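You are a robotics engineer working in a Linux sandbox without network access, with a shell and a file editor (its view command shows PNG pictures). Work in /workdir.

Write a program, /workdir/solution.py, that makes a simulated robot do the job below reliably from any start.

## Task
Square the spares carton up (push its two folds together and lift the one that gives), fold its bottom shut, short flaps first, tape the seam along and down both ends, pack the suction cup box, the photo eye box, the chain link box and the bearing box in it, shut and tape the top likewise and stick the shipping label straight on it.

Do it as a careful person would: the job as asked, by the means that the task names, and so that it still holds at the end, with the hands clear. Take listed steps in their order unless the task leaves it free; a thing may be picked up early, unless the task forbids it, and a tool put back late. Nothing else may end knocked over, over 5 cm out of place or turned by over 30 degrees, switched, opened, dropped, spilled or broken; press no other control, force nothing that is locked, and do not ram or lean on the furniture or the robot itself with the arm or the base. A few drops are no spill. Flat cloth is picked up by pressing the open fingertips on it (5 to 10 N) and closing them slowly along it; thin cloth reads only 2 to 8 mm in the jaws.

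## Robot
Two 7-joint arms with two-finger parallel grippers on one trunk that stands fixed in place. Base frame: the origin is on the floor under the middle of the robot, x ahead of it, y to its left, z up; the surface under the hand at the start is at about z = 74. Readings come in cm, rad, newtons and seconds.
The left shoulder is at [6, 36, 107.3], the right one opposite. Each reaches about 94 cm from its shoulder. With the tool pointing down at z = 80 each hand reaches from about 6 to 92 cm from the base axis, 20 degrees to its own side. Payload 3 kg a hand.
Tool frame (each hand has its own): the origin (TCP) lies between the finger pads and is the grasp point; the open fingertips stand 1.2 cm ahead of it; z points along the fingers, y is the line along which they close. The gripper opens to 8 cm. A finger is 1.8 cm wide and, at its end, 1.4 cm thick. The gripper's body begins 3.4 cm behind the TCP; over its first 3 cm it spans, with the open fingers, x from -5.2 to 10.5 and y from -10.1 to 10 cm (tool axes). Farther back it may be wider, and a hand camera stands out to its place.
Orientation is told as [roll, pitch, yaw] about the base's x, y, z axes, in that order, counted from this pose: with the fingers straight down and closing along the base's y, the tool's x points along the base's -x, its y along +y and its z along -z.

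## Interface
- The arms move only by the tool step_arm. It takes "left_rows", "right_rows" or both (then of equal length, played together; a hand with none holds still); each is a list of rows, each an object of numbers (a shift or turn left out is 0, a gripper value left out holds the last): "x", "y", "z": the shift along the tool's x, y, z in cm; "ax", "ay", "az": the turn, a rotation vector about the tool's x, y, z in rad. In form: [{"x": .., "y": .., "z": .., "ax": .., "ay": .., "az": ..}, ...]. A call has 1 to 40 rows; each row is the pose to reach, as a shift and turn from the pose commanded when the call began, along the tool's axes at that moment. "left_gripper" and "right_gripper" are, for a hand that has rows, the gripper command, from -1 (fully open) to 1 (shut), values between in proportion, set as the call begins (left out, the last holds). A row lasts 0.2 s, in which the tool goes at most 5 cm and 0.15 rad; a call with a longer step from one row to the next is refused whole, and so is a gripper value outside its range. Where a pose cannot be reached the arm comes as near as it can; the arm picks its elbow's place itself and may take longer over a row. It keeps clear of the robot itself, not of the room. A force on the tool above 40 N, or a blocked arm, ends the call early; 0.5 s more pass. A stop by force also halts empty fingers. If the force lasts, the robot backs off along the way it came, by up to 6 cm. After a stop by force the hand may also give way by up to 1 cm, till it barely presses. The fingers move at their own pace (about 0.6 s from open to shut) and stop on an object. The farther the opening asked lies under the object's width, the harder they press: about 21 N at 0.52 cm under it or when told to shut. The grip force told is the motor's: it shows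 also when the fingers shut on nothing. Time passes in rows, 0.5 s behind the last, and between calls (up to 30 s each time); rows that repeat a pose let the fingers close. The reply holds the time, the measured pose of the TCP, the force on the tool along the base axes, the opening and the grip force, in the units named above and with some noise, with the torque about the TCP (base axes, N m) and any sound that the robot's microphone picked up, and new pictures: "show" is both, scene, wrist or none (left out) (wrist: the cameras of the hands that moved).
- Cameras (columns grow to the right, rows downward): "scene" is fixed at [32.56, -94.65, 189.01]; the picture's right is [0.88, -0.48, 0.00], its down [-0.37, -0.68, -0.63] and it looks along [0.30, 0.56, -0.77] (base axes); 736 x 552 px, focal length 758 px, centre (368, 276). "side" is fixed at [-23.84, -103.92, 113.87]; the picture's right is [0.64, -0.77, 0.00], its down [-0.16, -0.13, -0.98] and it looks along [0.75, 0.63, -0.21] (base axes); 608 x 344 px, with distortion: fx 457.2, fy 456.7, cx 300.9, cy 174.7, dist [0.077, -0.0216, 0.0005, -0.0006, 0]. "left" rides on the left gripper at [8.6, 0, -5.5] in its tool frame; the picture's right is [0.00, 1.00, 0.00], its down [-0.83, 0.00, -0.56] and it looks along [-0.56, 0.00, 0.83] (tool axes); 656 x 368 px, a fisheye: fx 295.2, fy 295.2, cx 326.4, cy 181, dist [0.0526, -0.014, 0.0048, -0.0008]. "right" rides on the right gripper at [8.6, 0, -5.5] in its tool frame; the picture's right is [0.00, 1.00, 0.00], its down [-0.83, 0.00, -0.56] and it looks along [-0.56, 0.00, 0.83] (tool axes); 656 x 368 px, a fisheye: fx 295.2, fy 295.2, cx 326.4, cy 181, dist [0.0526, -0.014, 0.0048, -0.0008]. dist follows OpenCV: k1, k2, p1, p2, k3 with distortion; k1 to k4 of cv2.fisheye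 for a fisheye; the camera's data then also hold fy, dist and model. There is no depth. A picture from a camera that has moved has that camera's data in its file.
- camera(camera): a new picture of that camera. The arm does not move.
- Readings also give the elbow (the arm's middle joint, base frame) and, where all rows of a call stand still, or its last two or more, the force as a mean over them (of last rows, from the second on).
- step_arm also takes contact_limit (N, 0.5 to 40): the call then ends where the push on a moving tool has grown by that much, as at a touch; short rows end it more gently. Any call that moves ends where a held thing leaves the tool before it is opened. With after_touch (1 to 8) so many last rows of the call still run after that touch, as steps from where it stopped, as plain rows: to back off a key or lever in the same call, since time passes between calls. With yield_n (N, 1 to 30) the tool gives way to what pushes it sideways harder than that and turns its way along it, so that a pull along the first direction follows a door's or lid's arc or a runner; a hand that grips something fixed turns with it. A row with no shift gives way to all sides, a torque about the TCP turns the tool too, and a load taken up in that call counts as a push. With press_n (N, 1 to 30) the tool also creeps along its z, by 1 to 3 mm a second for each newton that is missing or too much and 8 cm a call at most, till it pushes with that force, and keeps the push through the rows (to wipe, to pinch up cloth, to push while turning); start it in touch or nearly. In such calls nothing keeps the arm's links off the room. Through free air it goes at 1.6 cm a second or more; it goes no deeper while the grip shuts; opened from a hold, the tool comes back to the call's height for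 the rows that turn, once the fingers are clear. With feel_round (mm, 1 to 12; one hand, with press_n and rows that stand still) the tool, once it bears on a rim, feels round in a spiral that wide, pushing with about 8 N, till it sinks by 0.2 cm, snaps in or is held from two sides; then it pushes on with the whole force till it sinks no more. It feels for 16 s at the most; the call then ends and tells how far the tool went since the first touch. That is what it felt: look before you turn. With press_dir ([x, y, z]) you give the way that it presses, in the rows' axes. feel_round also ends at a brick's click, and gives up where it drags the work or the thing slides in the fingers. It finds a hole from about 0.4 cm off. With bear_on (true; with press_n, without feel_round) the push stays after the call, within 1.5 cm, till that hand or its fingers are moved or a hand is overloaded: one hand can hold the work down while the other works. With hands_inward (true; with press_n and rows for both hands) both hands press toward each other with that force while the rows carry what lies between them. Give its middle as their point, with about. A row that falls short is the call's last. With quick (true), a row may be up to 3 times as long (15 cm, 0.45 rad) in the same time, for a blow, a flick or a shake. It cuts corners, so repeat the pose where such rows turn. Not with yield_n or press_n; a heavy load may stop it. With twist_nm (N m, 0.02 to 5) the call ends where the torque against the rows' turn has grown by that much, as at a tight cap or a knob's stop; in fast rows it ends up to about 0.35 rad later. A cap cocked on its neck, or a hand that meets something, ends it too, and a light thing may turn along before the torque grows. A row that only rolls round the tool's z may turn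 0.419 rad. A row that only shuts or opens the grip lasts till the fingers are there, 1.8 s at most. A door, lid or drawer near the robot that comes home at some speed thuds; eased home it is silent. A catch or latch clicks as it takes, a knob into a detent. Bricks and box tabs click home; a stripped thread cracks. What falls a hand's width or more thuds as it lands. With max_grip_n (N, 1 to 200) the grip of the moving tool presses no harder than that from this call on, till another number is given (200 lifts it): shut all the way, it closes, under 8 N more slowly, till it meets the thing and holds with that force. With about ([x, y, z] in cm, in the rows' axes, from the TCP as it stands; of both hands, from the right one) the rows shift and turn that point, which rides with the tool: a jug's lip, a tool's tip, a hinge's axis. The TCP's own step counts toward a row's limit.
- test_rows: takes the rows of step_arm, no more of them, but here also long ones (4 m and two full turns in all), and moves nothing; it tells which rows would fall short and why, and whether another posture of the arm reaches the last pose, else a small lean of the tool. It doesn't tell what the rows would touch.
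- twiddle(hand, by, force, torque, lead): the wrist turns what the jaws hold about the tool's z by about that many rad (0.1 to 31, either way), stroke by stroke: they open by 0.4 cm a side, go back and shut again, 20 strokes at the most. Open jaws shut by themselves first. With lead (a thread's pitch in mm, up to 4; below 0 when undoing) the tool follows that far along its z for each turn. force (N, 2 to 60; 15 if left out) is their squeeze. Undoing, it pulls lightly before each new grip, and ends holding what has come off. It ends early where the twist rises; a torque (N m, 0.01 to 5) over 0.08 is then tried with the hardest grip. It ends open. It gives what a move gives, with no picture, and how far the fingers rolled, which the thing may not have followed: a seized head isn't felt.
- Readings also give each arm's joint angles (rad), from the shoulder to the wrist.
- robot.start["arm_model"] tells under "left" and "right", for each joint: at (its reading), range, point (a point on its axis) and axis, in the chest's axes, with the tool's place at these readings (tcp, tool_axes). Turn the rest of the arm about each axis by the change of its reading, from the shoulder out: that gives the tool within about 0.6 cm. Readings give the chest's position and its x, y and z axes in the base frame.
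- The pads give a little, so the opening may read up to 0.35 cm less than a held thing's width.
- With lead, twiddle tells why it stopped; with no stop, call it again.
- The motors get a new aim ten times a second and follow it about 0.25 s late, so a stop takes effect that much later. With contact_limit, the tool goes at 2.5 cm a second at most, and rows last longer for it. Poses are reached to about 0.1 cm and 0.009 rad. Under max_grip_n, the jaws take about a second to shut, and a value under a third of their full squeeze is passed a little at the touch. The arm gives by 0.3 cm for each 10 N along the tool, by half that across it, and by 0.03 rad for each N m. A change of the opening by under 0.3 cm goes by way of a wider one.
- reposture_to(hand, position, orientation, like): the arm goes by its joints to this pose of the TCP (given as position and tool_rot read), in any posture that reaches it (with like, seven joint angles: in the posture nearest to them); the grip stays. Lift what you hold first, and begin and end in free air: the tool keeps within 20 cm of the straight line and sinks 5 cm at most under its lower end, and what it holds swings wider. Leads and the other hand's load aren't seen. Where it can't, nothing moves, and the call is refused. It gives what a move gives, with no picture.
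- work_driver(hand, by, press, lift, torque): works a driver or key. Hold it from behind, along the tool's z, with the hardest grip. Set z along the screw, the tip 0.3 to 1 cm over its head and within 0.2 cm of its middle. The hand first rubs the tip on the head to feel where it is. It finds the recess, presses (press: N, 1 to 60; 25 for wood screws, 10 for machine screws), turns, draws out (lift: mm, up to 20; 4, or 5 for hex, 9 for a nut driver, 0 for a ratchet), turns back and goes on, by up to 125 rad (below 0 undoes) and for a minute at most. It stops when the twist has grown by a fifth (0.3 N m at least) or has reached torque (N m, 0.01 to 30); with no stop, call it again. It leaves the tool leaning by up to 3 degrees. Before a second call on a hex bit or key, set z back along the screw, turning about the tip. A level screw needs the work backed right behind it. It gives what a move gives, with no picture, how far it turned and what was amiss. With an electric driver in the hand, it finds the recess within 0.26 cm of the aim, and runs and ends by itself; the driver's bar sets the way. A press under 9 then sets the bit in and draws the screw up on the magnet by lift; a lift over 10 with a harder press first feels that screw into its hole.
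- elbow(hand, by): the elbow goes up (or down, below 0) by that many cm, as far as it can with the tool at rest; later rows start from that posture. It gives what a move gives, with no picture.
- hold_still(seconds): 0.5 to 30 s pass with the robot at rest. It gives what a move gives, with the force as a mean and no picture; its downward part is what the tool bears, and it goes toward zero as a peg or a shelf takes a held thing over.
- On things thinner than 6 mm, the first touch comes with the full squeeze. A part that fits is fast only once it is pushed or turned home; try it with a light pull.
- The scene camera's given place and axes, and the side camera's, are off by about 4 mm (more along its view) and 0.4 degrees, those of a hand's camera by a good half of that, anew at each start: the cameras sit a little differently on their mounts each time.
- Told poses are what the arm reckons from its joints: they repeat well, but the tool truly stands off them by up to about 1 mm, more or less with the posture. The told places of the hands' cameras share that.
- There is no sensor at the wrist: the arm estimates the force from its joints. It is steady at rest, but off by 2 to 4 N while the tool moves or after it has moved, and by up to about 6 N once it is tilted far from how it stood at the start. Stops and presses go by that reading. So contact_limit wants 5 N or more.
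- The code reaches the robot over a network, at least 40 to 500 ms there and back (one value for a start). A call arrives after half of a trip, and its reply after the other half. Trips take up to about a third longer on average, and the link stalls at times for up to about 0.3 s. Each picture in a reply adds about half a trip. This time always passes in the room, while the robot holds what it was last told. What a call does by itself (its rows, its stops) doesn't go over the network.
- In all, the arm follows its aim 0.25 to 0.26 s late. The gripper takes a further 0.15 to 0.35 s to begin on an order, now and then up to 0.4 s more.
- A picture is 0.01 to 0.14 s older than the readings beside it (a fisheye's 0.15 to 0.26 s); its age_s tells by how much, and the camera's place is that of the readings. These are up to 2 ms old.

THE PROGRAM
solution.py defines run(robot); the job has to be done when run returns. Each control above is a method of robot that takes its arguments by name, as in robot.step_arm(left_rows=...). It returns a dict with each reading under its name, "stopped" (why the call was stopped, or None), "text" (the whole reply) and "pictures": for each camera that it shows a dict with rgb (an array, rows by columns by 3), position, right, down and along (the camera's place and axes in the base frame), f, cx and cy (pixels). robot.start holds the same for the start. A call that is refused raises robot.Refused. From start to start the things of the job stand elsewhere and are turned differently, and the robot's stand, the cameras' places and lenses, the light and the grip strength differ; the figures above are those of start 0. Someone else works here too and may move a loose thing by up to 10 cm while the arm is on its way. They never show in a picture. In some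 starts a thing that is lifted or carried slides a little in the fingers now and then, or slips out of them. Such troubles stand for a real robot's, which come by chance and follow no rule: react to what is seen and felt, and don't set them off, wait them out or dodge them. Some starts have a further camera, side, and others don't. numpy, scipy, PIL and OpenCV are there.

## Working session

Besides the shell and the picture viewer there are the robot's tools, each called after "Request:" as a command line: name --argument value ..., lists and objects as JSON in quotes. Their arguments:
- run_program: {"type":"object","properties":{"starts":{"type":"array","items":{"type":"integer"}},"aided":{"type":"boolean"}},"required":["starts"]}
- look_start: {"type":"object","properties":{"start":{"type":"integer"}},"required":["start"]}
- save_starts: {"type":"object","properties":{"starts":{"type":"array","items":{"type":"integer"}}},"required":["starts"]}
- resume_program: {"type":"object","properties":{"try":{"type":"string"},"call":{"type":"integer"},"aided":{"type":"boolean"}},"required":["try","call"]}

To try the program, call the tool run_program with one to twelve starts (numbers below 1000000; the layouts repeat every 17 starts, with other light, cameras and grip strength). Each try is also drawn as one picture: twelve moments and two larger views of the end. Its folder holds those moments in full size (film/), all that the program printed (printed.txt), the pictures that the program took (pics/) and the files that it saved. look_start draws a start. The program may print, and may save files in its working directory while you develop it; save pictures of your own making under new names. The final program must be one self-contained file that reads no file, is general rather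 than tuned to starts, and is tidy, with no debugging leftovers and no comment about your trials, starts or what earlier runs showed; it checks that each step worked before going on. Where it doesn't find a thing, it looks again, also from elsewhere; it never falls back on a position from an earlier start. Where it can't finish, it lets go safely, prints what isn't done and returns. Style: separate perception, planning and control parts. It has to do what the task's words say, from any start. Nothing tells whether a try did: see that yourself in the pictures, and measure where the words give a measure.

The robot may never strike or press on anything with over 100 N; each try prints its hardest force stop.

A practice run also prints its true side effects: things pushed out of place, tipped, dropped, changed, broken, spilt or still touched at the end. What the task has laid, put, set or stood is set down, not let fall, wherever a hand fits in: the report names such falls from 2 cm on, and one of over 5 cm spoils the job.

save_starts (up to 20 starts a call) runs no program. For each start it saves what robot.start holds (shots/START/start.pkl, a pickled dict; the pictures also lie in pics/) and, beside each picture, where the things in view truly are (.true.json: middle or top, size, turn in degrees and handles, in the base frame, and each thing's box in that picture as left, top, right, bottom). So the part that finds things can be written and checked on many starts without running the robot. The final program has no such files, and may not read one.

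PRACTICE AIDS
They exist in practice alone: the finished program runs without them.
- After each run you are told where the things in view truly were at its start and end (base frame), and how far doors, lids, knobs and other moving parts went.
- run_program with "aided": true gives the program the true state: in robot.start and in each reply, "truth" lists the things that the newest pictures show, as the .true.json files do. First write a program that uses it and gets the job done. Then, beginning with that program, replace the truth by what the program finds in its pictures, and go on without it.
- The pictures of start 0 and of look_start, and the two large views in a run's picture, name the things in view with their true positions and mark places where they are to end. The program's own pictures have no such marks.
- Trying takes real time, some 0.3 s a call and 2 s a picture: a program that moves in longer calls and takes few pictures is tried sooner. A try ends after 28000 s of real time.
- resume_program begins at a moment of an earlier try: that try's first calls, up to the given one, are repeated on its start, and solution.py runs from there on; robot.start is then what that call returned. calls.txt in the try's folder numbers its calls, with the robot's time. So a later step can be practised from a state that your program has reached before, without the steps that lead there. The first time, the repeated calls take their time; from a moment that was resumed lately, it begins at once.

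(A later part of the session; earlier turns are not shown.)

```bash
cd /workdir; ls; ls dev; cat dev/base.py
```

```text
dev
pics
runs
shots
solution.py
start0
base.py
coll.py
e.py
e029.py
end3.py
exp1.py
exp2.py
fake.py
fold.py
gun.py
kin.py
last.sh
mk.sh
mont.py
s_tape.py
s_tape2.py
survey.py
t1.py
t2.py
import numpy as np, cv2, json, pickle, time
from scipy.spatial.transform import Rotation as Rot, Slerp

DOWN = np.diag([-1.0, 1.0, -1.0])

def rot_of(rpy):
    return Rot.from_euler('xyz', rpy).as_matrix() @ DOWN

def rpy_of(R):
    return Rot.from_matrix(R @ DOWN.T).as_euler('xyz')

def unit(v):
    v = np.asarray(v, float); return v / np.linalg.norm(v)

def frame(z, x):
    z = unit(z); x = np.asarray(x, float); x = unit(x - z * (x @ z))
    return np.column_stack([x, np.cross(z, x), z])

def Rz(a): return Rot.from_rotvec([0, 0, a]).as_matrix()
def Rx(a): return Rot.from_rotvec([a, 0, 0]).as_matrix()
def Ry(a): return Rot.from_rotvec([0, a, 0]).as_matrix()
rad = np.radians

class Bot:
    def __init__(s, robot):
        s.r = robot; s.last = robot.start; s.heard = ''
        if 'left_position' not in s.last: s.last = robot.hold_still(seconds=.5)
        s.cmd = {h: s.pose(h) for h in ('left', 'right')}
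        s.lost = {'left': False, 'right': False}
    def pose(s, h):
        return np.array(s.last[h + '_position'], float), rot_of(s.last[h + '_tool_rot'])
    def go(s, left=None, right=None, v=4.0, w=0.14, **kw):
        tg = {h: t for h, t in (('left', left), ('right', right)) if t is not None}
        n = 1
        for h, (p, R) in tg.items():
            p0, R0 = s.cmd[h]
            n = max(n, np.linalg.norm(np.array(p) - p0) / v, Rot.from_matrix(R0.T @ R).magnitude() / w)
        n = int(np.ceil(n))
        path = {}
        for h, (p, R) in tg.items():
            p0, R0 = s.cmd[h]; rv = Rot.from_matrix(R0.T @ R).as_rotvec()
            path[h] = [(p0 + (np.array(p) - p0) * k / n, R0 @ Rot.from_rotvec(rv * k / n).as_matrix()) for k in range(1, n + 1)]
        return s.play(path, **kw)
    def guess(s, h):
        p, R = s.pose(h); f = R.T @ s.last[h + '_force']
        s.cmd[h] = (p - R @ (f * [.015, .015, .03]), s.cmd[h][1] if Rot.from_matrix(R.T @ s.cmd[h][1]).magnitude() < .03 else R); s.lost[h] = True
    def play(s, path, **kw):
        if any(np.linalg.norm(ps[0][0] - s.cmd[h][0]) > 4.9 or Rot.from_matrix(s.cmd[h][1].T @ ps[0][1]).magnitude() > .149 for h, ps in path.items()):
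            print('jump'); s.go(**{h: ps[0] for h, ps in path.items()})
        n = len(next(iter(path.values())))
        for i in range(0, n, 40):
            a = dict(kw)
            if i + 40 < n: a.pop('show', None)
            for h, ps in path.items():
                p0, R0 = s.cmd[h]; rows = []
                for p, R in ps[i:i + 40]:
                    d = R0.T @ (p - p0); r = Rot.from_matrix(R0.T @ R).as_rotvec()
                    rows.append(dict(zip(('x', 'y', 'z', 'ax', 'ay', 'az'), map(float, np.r_[d, r]))))
                a[h + '_rows'] = rows
            s.last = s.r.step_arm(**a)
            for h, ps in path.items():
                s.cmd[h] = ps[min(i + 39, n - 1)]
                far = [s.last[k] for k in s.last if k.startswith(h) and 'reach' in k]
                if far:
                    print(s.last['clock'], h, 'REACH', far, Q(s.last, h)); s.nfar = getattr(s, 'nfar', 0) + 1
                    if s.nfar > 1: raise SystemExit
                if far or s.last['stopped'] or 'press_n' in kw or 'yield_n' in kw: s.guess(h)
                elif s.lost[h] and np.linalg.norm(s.last[h + '_force']) < 6.5:
                    s.cmd[h] = s.pose(h); s.lost[h] = False
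            for k in s.last:
                if 'sound' in k or 'heard' in k: print('  >', s.last[k], end=' '); s.heard += str(s.last[k])
            if s.last['stopped']:
                print(s.last['clock'], 'STOPPED', s.last['stopped'][:110])
                if 'contact_limit' not in kw:
                    print(state(s.r.camera(camera='scene'))); s.r.camera(camera='side'); raise SystemExit
                break
        return s.last
    def hold(s, h, n=2, **kw):
        return s.play({k: [s.cmd[k]] * n for k in (('left', 'right') if h == 'both' else (h,))}, **kw)

CT = np.column_stack([[0, 1, 0], unit([-0.828, 0, -0.561]), unit([-0.561, 0, 0.828])])
def cam_pose(eye, target, up_hint):
    along = unit(np.array(target, float) - eye)
    right = unit(np.cross(along, up_hint)); down = np.cross(along, right)
    R = np.column_stack([right, down, along]) @ CT.T
    return np.array(eye, float) - R @ [8.6, 0, -5.5], R

def thing(r, name):
    for t in r.get('truth') or []:
        if t['name'] == name: return t

def project(cam, P):
    P = np.asarray(P, float); d = P - cam['position']
    x, y, z = d @ cam['right'], d @ cam['down'], d @ cam['along']
    k = cam.get('dist'); m = cam.get('model')
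    if m == 'fisheye':
        r = np.hypot(x, y) + 1e-9; t = np.arctan2(r, z); t2 = t * t
        s = t * (1 + t2 * (k[0] + t2 * (k[1] + t2 * (k[2] + t2 * k[3])))) / r
        u, v = x * s, y * s; bad = t > 1.45
    else:
        bad = z < 1; z = np.maximum(z, 1); u, v = x / z, y / z
        if k is not None:
            r2 = u * u + v * v; s = 1 + r2 * (k[0] + r2 * (k[1] + r2 * k[4])); bad = bad | (r2 > 1.2)
            u, v = u * s + 2 * k[2] * u * v + k[3] * (r2 + 2 * u * u), v * s + k[2] * (r2 + 2 * v * v) + 2 * k[3] * u * v
    uv = np.stack([cam['cx'] + cam['f'] * u, cam['cy'] + cam.get('fy', cam['f']) * v], -1)
    return np.where(np.asarray(bad)[..., None], -1e4, uv)

def ray(cam, uv):
    uv = np.asarray(uv, float)
    u = (uv[..., 0] - cam['cx']) / cam['f']; v = (uv[..., 1] - cam['cy']) / cam.get('fy', cam['f'])
    k = cam.get('dist'); r = np.hypot(u, v) + 1e-9
    if cam.get('model') == 'fisheye':
        t = r.copy()
        for _ in range(8): t2 = t * t; t = r / (1 + t2 * (k[0] + t2 * (k[1] + t2 * (k[2] + t2 * k[3]))))
        d = np.stack([u / r * np.sin(t), v / r * np.sin(t), np.cos(t)], -1)
    else:
        t = r.copy()
        if k is not None:
            for _ in range(8): t2 = t * t; t = r / (1 + t2 * (k[0] + t2 * (k[1] + t2 * k[4])))
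        d = np.stack([u * t / r, v * t / r, np.ones_like(u)], -1); d /= np.linalg.norm(d, axis=-1, keepdims=True)
    return d @ np.array([cam['right'], cam['down'], cam['along']])

def ortho(cam, origin, ex, ey, nx, ny):
    """pixel (i,j) shows origin + i*ex + j*ey"""
    I, J = np.meshgrid(np.arange(nx), np.arange(ny))
    uv = project(cam, np.asarray(origin) + I[..., None] * np.asarray(ex) + J[..., None] * np.asarray(ey)).astype(np.float32)
    return cv2.remap(cam['rgb'], uv[..., 0], uv[..., 1], cv2.INTER_CUBIC)

def state(r):
    out = []
    for t in r.get('truth') or []:
        n = t['name']
        if n == 'spares carton': out.insert(0, f"C{t['centre']} y{t['yaw']:.0f} t{t['tilt']}")
        elif 'now' in t: out.append(''.join(w[0] if w != 'back' else 'k' for w in n.split()[2:4]) + f"={t['now']:.0f}")
    return ' '.join(sorted(out))
def F(r): return f"FL{r['left_force']} FR{r['right_force']}"

def snap(b, cam='scene', tag=''):
    r = b.r.camera(camera=cam); print(tag, F(b.last), state(r)); return r

def sweep(b, fn, n, **kw):
    ps = [fn(k / n) for k in range(1, n + 1)]
    return b.play({h: [p[h] for p in ps] for h in ps[0]}, **kw)
def mix(a, b, t): return a + (b - a) * t
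def Q(r, h): return np.round(r[h + '_joint angles'], 2).tolist()

def look(b, cams=('scene',)):
    T = {}
    for c in cams:
        for t in b.r.camera(camera=c)['truth']: T[t['name']] = t
    return dict(truth=list(T.values()))
def tube(r):
    """standing tube: centre, yaw of long axis (pointing left, 0 = +y), wall angle"""
    t = thing(r, 'spares carton'); a = rad(t['yaw'] + 90)
    for n in ('back', 'left', 'right'):
        w = thing(r, f'spares carton {n} wall')
        if w: th = rad(180 - w['now'] if n == 'back' else w['now'])
    c = np.array(t['centre']) + Rz(a) @ [.17 + 7.5 * np.sin(th), -7.5 * np.cos(th), 0]
    return c, a, th
```

```bash
cd /workdir; cat dev/exp1.py; echo ------; cat dev/fold.py; echo ------; cat dev/gun.py; echo ------; cat dev/e029.py; echo -----; cat dev/mk.sh; cat dev/last.sh
```

```text
def square(b, robot):
    t = thing(robot.start, 'spares carton')
    c = np.array(t['centre'][:2] + [74.]); Y = Rz(rad(t['yaw'] + 90))
    P = lambda *v: c + Y @ v
    b.go(right=(P(0, -7.5, 4), Y @ Rz(rad(90)) @ DOWN))
    r = b.hold('right', 10, press_n=12); h = b.cmd['right'][0][2] - 74
    c = np.array([63, -20, 74.]); Y = np.eye(3); RR = Rz(rad(90)) @ DOWN
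    r = b.go(right=(P(0, -7.5, h), RR), v=.7, w=.04, press_n=12)
    r = b.go(right=(P(0, -7.5, 12), RR), show='wrist'); print(state(r))
    t = thing(r, 'spares carton')
    c = np.array(t['centre'][:2] + [74.]); Y = Rz(rad(t['yaw'] + 90))
    RL = lambda t: Y @ Rz(rad(-90)) @ Ry(rad(-t)) @ DOWN
    RR = Y @ RR
    cor = np.array([-.9, 0, 1.2])
    L = lambda y, z, t=0: (P(0, y, z) - RL(t) @ cor, RL(t)); R = lambda y, z: (P(0, y, z) - RR @ cor, RR)
    b.go(left=L(12, 10), right=R(-27, 10), left_gripper=.3, right_gripper=.3)
    b.go(left=L(11.5, .3, 6), right=R(-26.6, .25), v=1.5)
    pd = [float(v) for v in RR.T @ Y @ [0, 1, 0]]
    r = b.hold('right', 8, press_n=10, press_dir=pd)
    r = b.hold('right', 5, press_n=26, press_dir=pd); p1 = b.pose('right')[0]
    r = b.go(right=(b.cmd['right'][0] + [0, 0, 2.5], RR), v=.2, press_n=26, press_dir=pd)
    r = b.go(right=(b.cmd['right'][0] + [0, 0, 3.5], RR), v=.25, press_n=10, press_dir=pd); print(F(r), b.pose('right')[0] - p1)
    y0 = (Y.T @ (b.pose('right')[0] + RR @ cor - c))[1] + 15 * np.cos(rad(26))
    def arc(t):
        a = rad(mix(26, 82, t))
        return dict(right=R(y0 - 15 * np.cos(a) - min(1, 5 * t) * .3, 15 * np.sin(a) - .35 - 1.8 * t), left=L(11.5, .3 + 1.5 * t, 6 + 22 * min(1, 1.2 * t)))
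    r = sweep(b, arc, 24, show='scene'); print(F(r), state(r))
    def back(t):
        a = rad(mix(82, 36, t)); return dict(right=R(y0 - 15 * np.cos(a) - .3 - t, 15 * np.sin(a) - 2.15 + t))
    r = sweep(b, back, 12)
    r = b.go(left=L(15, 20, 10), right=R(-28.5, 20), show='scene'); print(F(r), state(r))
    return r

def pinch(c, C, th, fl, back=0, rr=6.2):
    d = np.array([np.cos(th), np.sin(th), 0]); n = np.array([np.sin(th), -np.cos(th), 0]); out = {}
    for h, s in (('left', -1), ('right', 1)):
        f = np.array([0, 0, np.cos(fl)]) + s * n * np.sin(fl)
        out[h] = (c + C @ (np.array([s * 10.85, 0, 4.65]) + (rr + back) * f), frame(-C @ f, C @ d))
    return out
def sweep(b, fn, n, **kw):
    ps = [fn(k / n) for k in range(1, n + 1)]
    return b.play({h: [p[h] for p in ps] for h in ps[0]}, **kw)
def mix(a, b, t): return a + (b - a) * t

def stand(b, r):
    t = thing(r, 'spares carton'); w = thing(r, 'spares carton back wall'); th = rad(180 - w['now'])
    Y = Rz(rad(t['yaw'] + 90)); c = (np.array(t['centre']) + w['centre']) / 2
    C0 = np.column_stack([[0, -1, 0], [0, 0, 1], [-1, 0, 0]]); C = Y @ C0
    r = b.go(**pinch(c + [0, 0, 12], C, th, 0, 8), left_gripper=.33, right_gripper=.33)
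    r = b.go(**pinch(c, C, th, 0, 5), v=2)
    r = b.go(**pinch(c, C, th, 0, 0), v=1, show='scene'); print(F(r), state(r), r['left_joint angles'], r['right_joint angles'])
    r = b.hold('both', 4, left_gripper=1, right_gripper=1); print(F(r), r['left_finger_gap'], r['right_finger_gap'])
    c1 = np.array([c[0], c[1], 90.]); fl = rad(15)
    r = sweep(b, lambda t: pinch(mix(c, c1, t), C, th, fl * t), 10)
    r = sweep(b, lambda t: pinch(c1, C, mix(th, rad(90), t), fl), 12, show='scene'); print(F(r), state(r), r['left_moment'], r['right_moment'])
    c2 = np.array([65, -17, 90.])
    r = sweep(b, lambda t: pinch(mix(c1, c2, t), Ry(rad(90) * t) @ C0, rad(90), fl), 16, show='scene'); print(F(r), state(r))
    C = Ry(rad(90)) @ C0; c3 = np.array([65, -17, 87.2])
    r = b.go(**pinch(c3, C, rad(90), fl), v=.7); print(F(r), r['left_joint angles'], r['right_joint angles'])
    return c3, C
------

def grips(c, a, th, s, up=0, fl=.08):
    d = Rz(a) @ [np.sin(th), -np.cos(th), 0]; n = np.cross([0, 0, 1], d); out = {}
    for h, k in (('left', 1), ('right', -1)):
        f = np.array([0, 0, np.cos(fl)]) + k * n * np.sin(fl)
        out[h] = (c + Rz(a) @ [0, 11 * k, 4.65] + k * .17 * n - k * s * d + (6 + up) * f, frame(-f, k * d))
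    return out
def shorts(c, a, phi, rho, tilt, up=0):
    C = Rz(a); phi = rad(phi); out = {}
    for h, k in (('left', 1), ('right', -1)):
        R = Rx(rad(-k * tilt)) @ frame([0, 0, -1], [k, 0, 0]); y = R[:, 1] * np.sign(-k * R[1, 1])
        u = np.array([0, -k * np.sin(phi), np.cos(phi)]); n = np.array([0, k * np.cos(phi), np.sin(phi)])
        e = 5.4 if y @ n < 0 else 4.0
        p = np.array([3.2 * k, 11.17 * k, 4.65]) + rho * u + .17 * n - 4.7 * y - (e - 4.7) * (y @ n) * n - 1.2 * R[:, 2] + [0, 0, up]
        out[h] = (c + C @ p, C @ R)
    return out
def longs(c, a, phi, rho, tilt, up=0):
    C = Rz(a); phi = rad(phi); out = {}
    for h, k in (('left', 1), ('right', -1)):
        R = Ry(rad(k * tilt)) @ frame([0, 0, -1], [k, 0, 0])
        u = np.array([-k * np.sin(phi), 0, np.cos(phi)]); n = np.array([k * np.cos(phi), 0, np.sin(phi)])
        p = np.array([7.67 * k, 0, 5.07]) + rho * u + (.17 + .9 * abs(R[:, 0] @ n)) * n - 1.2 * R[:, 2] + [0, 0, up]
        out[h] = (c + C @ p, C @ R)
    return out
def edge(c, a, h, phi, dl=0, up=0):
    k = 1 if h == 'left' else -1; C = Rz(a); tilt = np.interp(phi, [0, 50], [12, 30]); phi = rad(phi)
    R = Ry(rad(k * tilt)) @ frame([0, 0, -1], [k, 0, 0])
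    u = np.array([-k * np.sin(phi), 0, np.cos(phi)]); n = np.array([k * np.cos(phi), 0, np.sin(phi)])
    s = np.interp(phi, rad([35, 80]), [0, 1])
    p = np.array([7.67 * k, 4 * k, 5.07]) + (7.5 - dl - .9 * s) * u + (.17 + s * .9 * abs(R[:, 0] @ n)) * n - (1.2 + up) * R[:, 2]
    return {h: (c + C @ p, C @ R)}
------

be=rad(37); RG=frame([np.sin(be),0,-np.cos(be)],[-1,0,0]); pg=np.array([-7.2,-1.7,0]); ROL=np.array([14.15,-5.05,0])
RH=frame([np.sin(rad(41)),0,-np.cos(rad(41))],[-1,0,0])
def gun(roller,T,p):
    p = rad(p); x=-np.array([0,0,np.cos(p)])-T*np.sin(p); G=frame(np.cross([0,0,1],T),x)
    return roller+G@(pg-ROL), G@RH
def gs(r):
    g = thing(r, 'red tape gun')
    return f"F{r['right_force']} M{r['right_moment']} g{r['right_finger_gap']} " + (f"G{g['centre']} y{g['yaw']} t{g['tilt']}" if g else '')
class Gun:
    def __init__(s, b, T, st): s.b, s.T, s.st = b, T, np.array(st, float); s.o = np.zeros(3)
    def pose(s, st): return gun(s.o + st[0] * s.T + [0, 0, st[1]], s.T, st[2])
    def to(s, *st, v=.6, w=4, **kw):
        st = np.array(st, float); d = st - s.st; n = int(np.ceil(max(1, np.hypot(d[0], d[1]) / v, abs(d[2]) / w)))
        r = sweep(s.b, lambda t: dict(right=s.pose(s.st + d * t)), n, **kw); s.st = st
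        if r['stopped']:
            e = s.b.cmd['right'][0] - s.pose(st)[0]; s.st = st + [e @ s.T, e[2], 0]
        return r
    def rep(s, tag='', cam='left'):
        r = s.b.hold('right', 2); r['truth'] = s.b.r.camera(camera=cam)['truth']; print(tag, s.st.round(1), gs(r), [t for t in r['truth'] if 'tape' in t['name'] and 'gun' not in t['name']] or ''); return r
    def true(s, r):
        g = thing(r, 'red tape gun')
        if not g: return ''
        p, R = s.b.pose('right'); d = np.array(g['centre']) - p
        e = np.array(g['centre']) - s.o; h = (np.array(g['handles'][0]) - s.o) if 'handles' in g else p - s.o
        k = np.array([-9.35, -1.75]) if 'handles' in g else pg[:2]
        a = np.arctan2((h - e) @ s.T, (h - e)[2]) - np.arctan2(-k[1], -k[0])
        ro = np.array([e @ s.T, e[2]]) + 14.15 * np.array([-np.sin(a), -np.cos(a)]) - 5.05 * np.array([-np.cos(a), np.sin(a)])
        return f"true{ro.round(1)} p{np.degrees(a):.0f}"
    def short(s, cam='scene'):
        r = s.b.hold('right', 2); f = np.array(r['right_mean force']); m = np.array(r['right_moment']) @ np.cross([0, 0, 1], s.T)
        print(s.st.round(1), f"Fs{f @ s.T:.1f} Fz{f[2]:.1f} M{m:.2f} g{r['right_finger_gap']} L{r['left_force']}", s.true(s.b.r.camera(camera=cam)) if cam else ''); return r
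------
def run(robot):
    b = Bot(robot); c = np.array([64.95, -14.45, 86.6]); A = rad(59); C = Rz(A); T = C @ [0, 1, 0]
    b.guess('left')
    b.go(left=(b.cmd['left'][0] + [0, 0, 8], b.cmd['left'][1]), v=1.5)
    def hold(x, s, yaw, up):
        R = C @ Rz(rad(yaw)) @ Ry(rad(32)) @ frame([0, 0, -1], [1, 0, 0])
        return c + C @ [x, s, 5.25 + up] - R @ [.9, 0, 1.2], R
    b.go(left=hold(0, 5, 35, 8)); b.go(left=hold(0, 5, 35, -.7), v=.6)
    g = Gun(b, T, [-16, -4.5, -8]); g.o = c + [0, 0, 5.25]; b.go(right=g.pose(g.st)); g.short()
    p = -8
    for s in (-12.2, -11.9, -11.6, -11.3, -11):
        g.to(s, -4.5, p, v=.3); g.short(None)
        if b.heard: break
    g.to(s, -1, p, v=.3); g.short()
    g.to(-11.5, .5, p, v=.2); g.short()
    g.to(-11, 1.3, p, v=.2); g.short()
    g.to(-10, 1.1, p, v=.2); g.short()
    g.to(-4, 1.1, 0, v=.4); g.short()
    b.go(left=hold(0, 5, 35, 1.5), v=.6); b.go(left=hold(6.5, 0, 0, 1.5)); b.go(left=hold(6.5, 0, 0, -.6), v=.4)
    g.to(9, 1.1, 45, v=.5); g.short()
    g.to(11, 1, 58, v=.3); g.short()
    g.to(11.9, 0, 58, v=.2); g.short()
    g.to(11.9, -2, 58, v=.3); g.short()
    g.to(11.9, -6, 58, v=.3); g.short(); b.heard = ''
    for p in (52, 48, 44, 40, 36, 32):
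        g.to(12.1 + max(0, 46 - p) * .05, -6, p, v=.3); g.short(None)
        if 'snap' in b.heard: break
    g.to(17, -5, 50); g.short(); robot.camera(camera='left'); robot.camera(camera='side')
-----
#!/bin/bash
cat /workdir/dev/base.py "$@" > /workdir/solution.py
#!/bin/bash
# last.sh pattern cols scale [crop] [skip] [count]
D=$(ls -d /workdir/runs/* | tail -1)
F=$(ls $D/pics/*.png | grep -v /000_ | grep -E "$1" | tail -n +$((${5:-0}+1)) | head -${6:-99} | sed "s/\$/$4/")
echo $D $(echo $F | wc -w)
python3 /workdir/dev/mont.py /workdir/pics/m.png $2 $3 rot $F
```

View /workdir/start0/pics/000_scene.png

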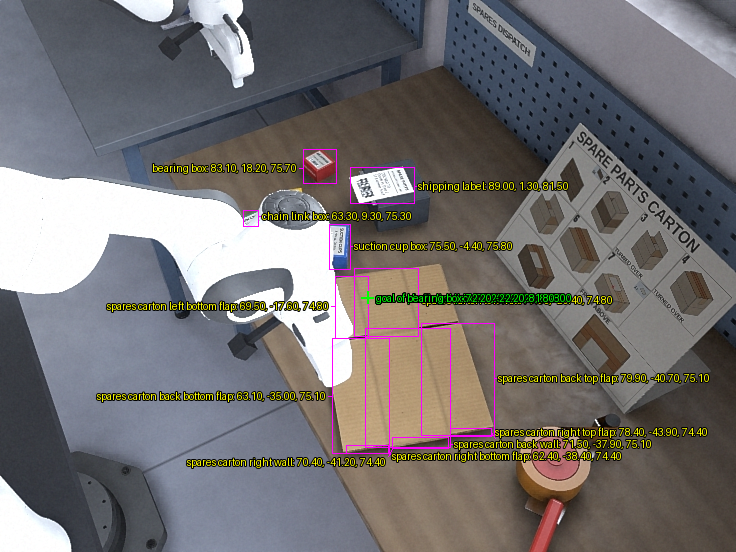

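```bash
cd /workdir; cat dev/kin.py; echo -----; cat dev/fake.py; echo -----; cat dev/coll.py; echo ----; cat dev/s_tape2.py; ls runs; ls runs/029_start11 runs/029_start11/film
```

```text
import numpy as np
from base import *
LO = np.array([-2.862, -1.728, -2.862, 0.105, -2.862, -0.576, -3.648]); HI = np.array([2.862, 1.728, 2.862, 3.037, 2.862, 3.124, 2.077])
SH = np.array([6., -36, 107.3]); MIR = np.diag([1., -1, 1])
def fk(q, hand='right', pts=False):
    R = Rz(q[0]) @ Ry(q[1]); p3 = SH + R @ [0, 0, 31.6]
    R = R @ Rz(q[2]); e = p3 + R @ [8.25, 0, 0]
    R = R @ Ry(q[3]); p4 = e + R @ [-8.25, 0, 0]; w = p4 + R @ [0, 0, 38.4]
    R5 = R @ Rz(q[4]); R6 = R5 @ Ry(q[5]); p7 = w + R6 @ [-8.8, 0, 0]
    R = R6 @ Rz(q[6]); p = p7 + R @ [0, 0, 20.7]
    P = np.array([SH, p3, e, p4, w, p7, p])
    if hand == 'left': P = P @ MIR; R = MIR @ R @ MIR
    return (P, R) if pts else (P[-1], R)
def ik_all(p, R, hand='right', n=200):
    """all solutions over a q7 sweep: returns q (m,7), wrist (m,3), elbow (m,3)"""
    p = np.array(p, float)
    if hand == 'left': p = MIR @ p; R = MIR @ R @ MIR
    q7 = np.linspace(LO[6], HI[6], n)
    x6 = np.cos(q7)[:, None] * R[:, 0] - np.sin(q7)[:, None] * R[:, 1]; z = R[:, 2]; y6 = np.cross(z, x6)
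    W = p - 20.7 * z + 8.8 * x6; d = W - SH; D = np.linalg.norm(d, axis=1); u = d / D[:, None]
    a, b = np.hypot(31.6, 8.25), np.hypot(38.4, 8.25); al, be = np.arctan2(8.25, 31.6), np.arctan2(8.25, 38.4)
    out = []
    with np.errstate(invalid='ignore'):
        q4 = np.pi - np.arccos((a * a + b * b - D * D) / (2 * a * b)) + al + be
        sx = 8.25 * np.cos(q4) - 31.6 * np.sin(q4) - 8.25; sz = 8.25 * np.sin(q4) + 31.6 * np.cos(q4) + 38.4
        A, B = u @ z, -(u * x6).sum(1)
        for s in (1, -1):
            q6 = np.arctan2(B, A) + s * np.arccos(sz / D / np.hypot(A, B))
            q6 = (q6 + 1.8) % (2 * np.pi) - 1.8
            z5 = np.cos(q6)[:, None] * z - np.sin(q6)[:, None] * x6; x5 = np.cross(y6, z5)
            x4 = (d - sz[:, None] * z5) / sx[:, None]; y4 = np.cross(z5, x4)
            q5 = np.arctan2((x5 * y4).sum(1), (x5 * x4).sum(1))
            z3 = np.cos(q4)[:, None] * z5 - np.sin(q4)[:, None] * x4; x3 = np.cross(y4, z3)
            for t in (1, -1):
                q2 = t * np.arccos(np.clip(z3[:, 2], -1, 1)); q1 = np.arctan2(t * z3[:, 1], t * z3[:, 0])
                y2 = np.c_[-np.sin(q1), np.cos(q1), 0 * q1]; x2 = np.cross(y2, z3)
                q3 = np.arctan2((x3 * y2).sum(1), (x3 * x2).sum(1))
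                Q = np.c_[q1, q2, q3, q4, q5, q6, q7]
                ok = np.all((Q >= LO) & (Q <= HI), 1)
                out.append(np.c_[Q, W, SH + 31.6 * z3 + 8.25 * x3][ok])
    o = np.vstack(out); M = MIR if hand == 'left' else np.eye(3)
    return o[:, :7], o[:, 7:10] @ M, o[:, 10:] @ M
def margin(p, R, hand='right'):
    """best joint-limit margin (rad) among elbow-up solutions, -1 if none"""
    Q, W, E = ik_all(p, R, hand)
    if not len(Q): return -1, None
    lo = LO.copy(); lo[3] = 0.467
    m = np.minimum(Q - lo, HI - Q).min(1); m[E[:, 2] < 92] -= 5
    i = m.argmax(); return max(m[i], -.5), Q[i]
if __name__ == '__main__':
    import pickle
    for r in pickle.load(open('/workdir/runs/003_start9/log.pkl', 'rb'))[::2]:
        for h in ('right', 'left'):
            q = np.array(r[h + '_joint angles']); p, R = fk(q, h)
            Q, W, E = ik_all(p, R, h, 2000)
            print(h, np.round(p - r[h + '_position'], 2), np.round(rpy_of(R) - r[h + '_tool_rot'], 3), len(Q), np.abs(Q - q).max(1).min() if len(Q) else None)
-----
"""kinematic stand-in for the robot: reports reach, joint margins, arm-arm distance per call"""
import numpy as np, traceback
from scipy.spatial.transform import Rotation as Rot
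from kin import LO, HI, SH, MIR
from base import rpy_of, rot_of
def rz(a): c, s = np.cos(a), np.sin(a); return np.array([[c, -s, 0], [s, c, 0], [0, 0, 1]])
def ry(a): c, s = np.cos(a), np.sin(a); return np.array([[c, 0, s], [0, 1, 0], [-s, 0, c]])
def chain(q):
    R1 = rz(q[0]); R2 = R1 @ ry(q[1]); p3 = SH + 31.6 * R2[:, 2]; R3 = R2 @ rz(q[2]); e = p3 + 8.25 * R3[:, 0]
    R4 = R3 @ ry(q[3]); p4 = e - 8.25 * R4[:, 0]; w = p4 + 38.4 * R4[:, 2]; R5 = R4 @ rz(q[4]); R6 = R5 @ ry(q[5]); p7 = w - 8.8 * R6[:, 0]
    R = R6 @ rz(q[6]); p = p7 + 20.7 * R[:, 2]
    A = np.array([[0, 0, 1], R1[:, 1], R2[:, 2], R3[:, 1], R4[:, 2], R5[:, 1], R6[:, 2]]); O = np.array([SH, SH, p3, e, w, w, p7])
    return p, R, np.vstack([np.cross(A, p - O).T / 30, A.T]), np.array([SH, p3, e, p4, w, p7, p - 4 * R[:, 2]])
lo = LO + .01; lo[3] = .5; hi = HI - .01
def ik(q, p, R):
    q = q.copy()
    for it in range(25):
        p0, R0, J, _ = chain(q); e = np.r_[(p - p0) / 30, Rot.from_matrix(R @ R0.T).as_rotvec()]
        if it > 2 and np.abs(e).max() < 1e-4: break
        Jp = J.T @ np.linalg.inv(J @ J.T + 1e-4 * np.eye(6))
        g = np.maximum(0, .45 - (q - lo)) - np.maximum(0, .45 - (hi - q)); g[3] = 0
        d = Jp @ e + (np.eye(7) - Jp @ J) @ g * (.4 if it < 12 else 0)
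        q = np.clip(q + d * min(1, .2 / np.abs(d).max()), lo, hi)
    return q, np.abs(e).max()
def dense(P): return np.vstack([np.linspace(P[i], P[i + 1], 8) for i in range(len(P) - 1)])
class Fake:
    class Refused(Exception): pass
    def __init__(s, ql=(.18, .25, .1, 1.75, -.03, 1.15, .29), qr=(-.03, -.06, .01, 2.39, 0, .81, -.02), verbose=True):
        s.q = {'left': np.array(ql), 'right': np.array(qr)}; s.t = 0; s.verbose = verbose; s.cmd = {h: s.pose(h) for h in s.q}; s.start = s.reply(); s.worst = [9, 0, 99, 0]
    def M(s, h): return MIR if h == 'left' else np.eye(3)
    def pose(s, h): p, R = chain(s.q[h])[:2]; M = s.M(h); return M @ p, M @ R @ M
    def reply(s):
        r = dict(clock=round(s.t, 1), stopped=None, text='', pictures={}, truth=[])
        for h in s.q:
            p, R = s.cmd[h]
            r.update({h + '_position': p, h + '_tool_rot': rpy_of(R), h + '_force': [0, 0, 0], h + '_moment': [0, 0, 0], h + '_mean force': [0, 0, 0], h + '_finger_gap': 0, h + '_joint angles': s.q[h]})
        return r
    def camera(s, camera): return s.reply()
    def hold_still(s, seconds): return s.reply()
    def step_arm(s, **kw):
        hs = [h for h in s.q if kw.get(h + '_rows')]; c0 = dict(s.cmd); info = {h: [9, 0, 0, 0, 0] for h in hs}; dist = 99
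        for i in range(len(kw[hs[0] + '_rows'])):
            s.t += .2
            for h in hs:
                r = kw[h + '_rows'][i]; p0, R0 = c0[h]; M = s.M(h)
                p = p0 + R0 @ [r['x'], r['y'], r['z']]; R = R0 @ Rot.from_rotvec([r['ax'], r['ay'], r['az']]).as_matrix()
                q, e = ik(s.q[h], M @ p, M @ R @ M); f = info[h]; f[4] = max(f[4], np.abs(q - s.q[h]).max()); s.q[h] = q; s.cmd[h] = (p, R)
                m = np.minimum(q - LO, HI - q)
                if m.min() < f[0]: f[:2] = m.min(), m.argmin() + 1
                f[2] = max(f[2], np.linalg.norm(chain(q)[3][4] - SH)); f[3] = max(f[3], e)
            A, B = (dense(chain(s.q[h])[3]) @ s.M(h) for h in s.q); dist = min(dist, np.linalg.norm(A[:, None] - B, axis=2).min())
        s.t += .7
        where = [f for f in traceback.extract_stack() if f.name not in ('go', 'play', 'hold', 'sweep', 'step_arm', 'to', 'move', 'follow', '_call')][-1]
        for f in info.values(): s.worst = [min(s.worst[0], f[0]), max(s.worst[1], f[2]), min(s.worst[2], dist), max(s.worst[3], f[3])]
        bad = dist < 13 or any(f[0] < .25 or f[2] > 70.5 or f[3] > .003 or f[4] > .45 for f in info.values())
        if s.verbose > 1 or (bad and s.verbose):
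            print(f'  [{where.name}:{where.lineno}] d{dist:.0f}', *(f"{h[0]} m{f[0]:.2f}(q{f[1]}) w{f[2]:.1f} dq{f[4]:.2f}" + (f' FAIL{f[3] * 30:.1f}' if f[3] > .003 else '') + (f' {s.q[h].round(1)}' if s.verbose > 2 else '') for h, f in info.items()))
        return s.reply()
-----
"""sphere-cloud collision model and local IK for offline planning"""
import numpy as np
from base import *
from kin import LO, HI, SH, MIR, ik_all
from fake import chain, ik
def seg(a, b, r, n): return np.c_[np.linspace(a, b, n), np.full(n, r)]
HAND = np.vstack([seg([0, -8.2, -5.4], [0, 8.2, -5.4], 2.2, 9), seg([0, -8.2, -8.8], [0, 8.2, -8.8], 2.2, 9), [[-3.6, 0, -6.1, 2.1], [9.45, 0, -6.5, 2.3]], seg([3, 0, -10], [9, 0, -8], 1, 4), seg([0, 0, -14], [0, 0, -24], 4.7, 4)])
def fingers(g): return np.vstack([seg([0, k * (g / 2 + .7), .4], [0, k * (g / 2 + .7), -3], .9, 3) for k in (1, -1)])
GUN = np.vstack([seg([-14, -1.7, 0], [-3, -1.7, 0], 1.7, 7), [[3.6 + 3 * np.cos(a), .9 + 3 * np.sin(a), 0, 2.7] for a in np.arange(8) * np.pi / 4], seg([14.15, -5.05, -2], [14.15, -5.05, 1.6], 1.2, 4), seg([8, -2, -2.3], [13, -4, -2.3], .8, 4)])
def place(S, p, R): return np.c_[S[:, :3] @ R.T + p, S[:, 3]]
def cloud(h, q, gap=8):
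    p, R, _, P = chain(q); M = MIR if h == 'left' else np.eye(3); P = P @ M
    arm = np.vstack([seg(P[0] - [0, 0, 30], P[0], 8.5, 4), seg(P[0], P[1], 6.5, 6), seg(P[2], P[3], 7, 2), seg(P[3], P[4], 6, 8), seg(P[4], P[5], 5.5, 2)])
    return np.vstack([arm, place(np.vstack([HAND, fingers(gap)]), M @ p, M @ R @ M)])
def dist(A, B): return (np.linalg.norm(A[:, None, :3] - B[:, :3], axis=2) - A[:, None, 3] - B[:, 3]).min()
def solve(h, q, p, R):
    M = MIR if h == 'left' else np.eye(3); return ik(q, M @ p, M @ R @ M)
def marg(q): return np.minimum(q - LO, HI - q).min(-1)
def best(h, p, R):
    q, W, E = ik_all(p, R, h)
    if not len(q): return None
    s = np.minimum(marg(q), .6) - .25 * np.abs(q[:, 2]) - .1 * np.abs(q[:, 0]); return q[s.argmax()]
def track(h, poses, q=None):
    q = best(h, *poses[0]) if q is None else q
    if q is None: return None
    out = []
    for p, R in poses:
        q, e = solve(h, q, p, R)
        if e > .003: return None
        out.append(q)
    return np.array(out)
def reach(q): return np.linalg.norm(chain(q)[3][4] - SH)
----
from coll import *
ROL=np.array([14.15,-5.05,0])
def gframe(T,p): p=rad(p); return frame(np.cross([0,0,1],T),-np.array([0,0,np.cos(p)])-T*np.sin(p))
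keys=[(-13,-5,-40),(-13,-5,-20),(-13,-5,0),(0,1.2,10),(11.5,1.2,30),(11.5,1.2,55),(12.4,-5.5,55)]
for name,t,side,xg in (('V1',41,-1,-7.2),('V3',18,-1,-3.8),('H27',29,1,-3.8)):
  RH=frame([np.sin(rad(t)),0,-np.cos(rad(t))],[side,0,0]); pg=np.array([xg,-1.7,0])
  for cy in (-14,):
    for az in (105,120,135,150,165,180):
      C=Rz(rad(az-90)); T=C[:,1]; line=[]
      for s,z,p in keys:
        ms=[]
        for top in (91.85,84.7):
          G=gframe(T,p); c=np.array([66,cy,top])+s*T+[0,0,z]-G@ROL
          q,W,E=ik_all(c+G@pg,G@RH); ok=(np.abs(q[:,2])<1.0)&(np.abs(q[:,0])<1.8)&(np.linalg.norm(W-SH,axis=1)<70.5)
          ms.append([marg(q[ok&k]).max() if (ok&k).any() else 0 for k in (q[:,4]>0,q[:,4]<=0)])
        line.append('%.2f,%.2f'%tuple(np.min(ms,0)))
      print(name,az,' | '.join(line))
002_start0
003_start9
004_start9
005_start9
006_start1
007_start1
008_start11
009_start11
010_start11
011_start11
012_start11
013_start11
014_start11
015_start11
016_start11
017_start11
018_start11
019_start9
020_start9
021_start11
022_start11
023_start11
024_start11
025_start11
026_start9
027_start11
028_start11
029_start11
030_start0
030_start1
030_start2
030_start3
030_start4
030_start5
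030_start6
030_start7
030_start8
031_start10
031_start11
031_start12
031_start13
031_start14
031_start15
031_start16
031_start9
runs/029_start11:
calls.txt
film
film.png
pics
printed.txt
solution.py

runs/029_start11/film:
00_187s.png
01_198s.png
02_217s.png
03_230s.png
04_231s.png
05_237s.png
06_240s.png
07_257s.png
08_260s.png
09_263s.png
10_268s.png
11_269s.png
```

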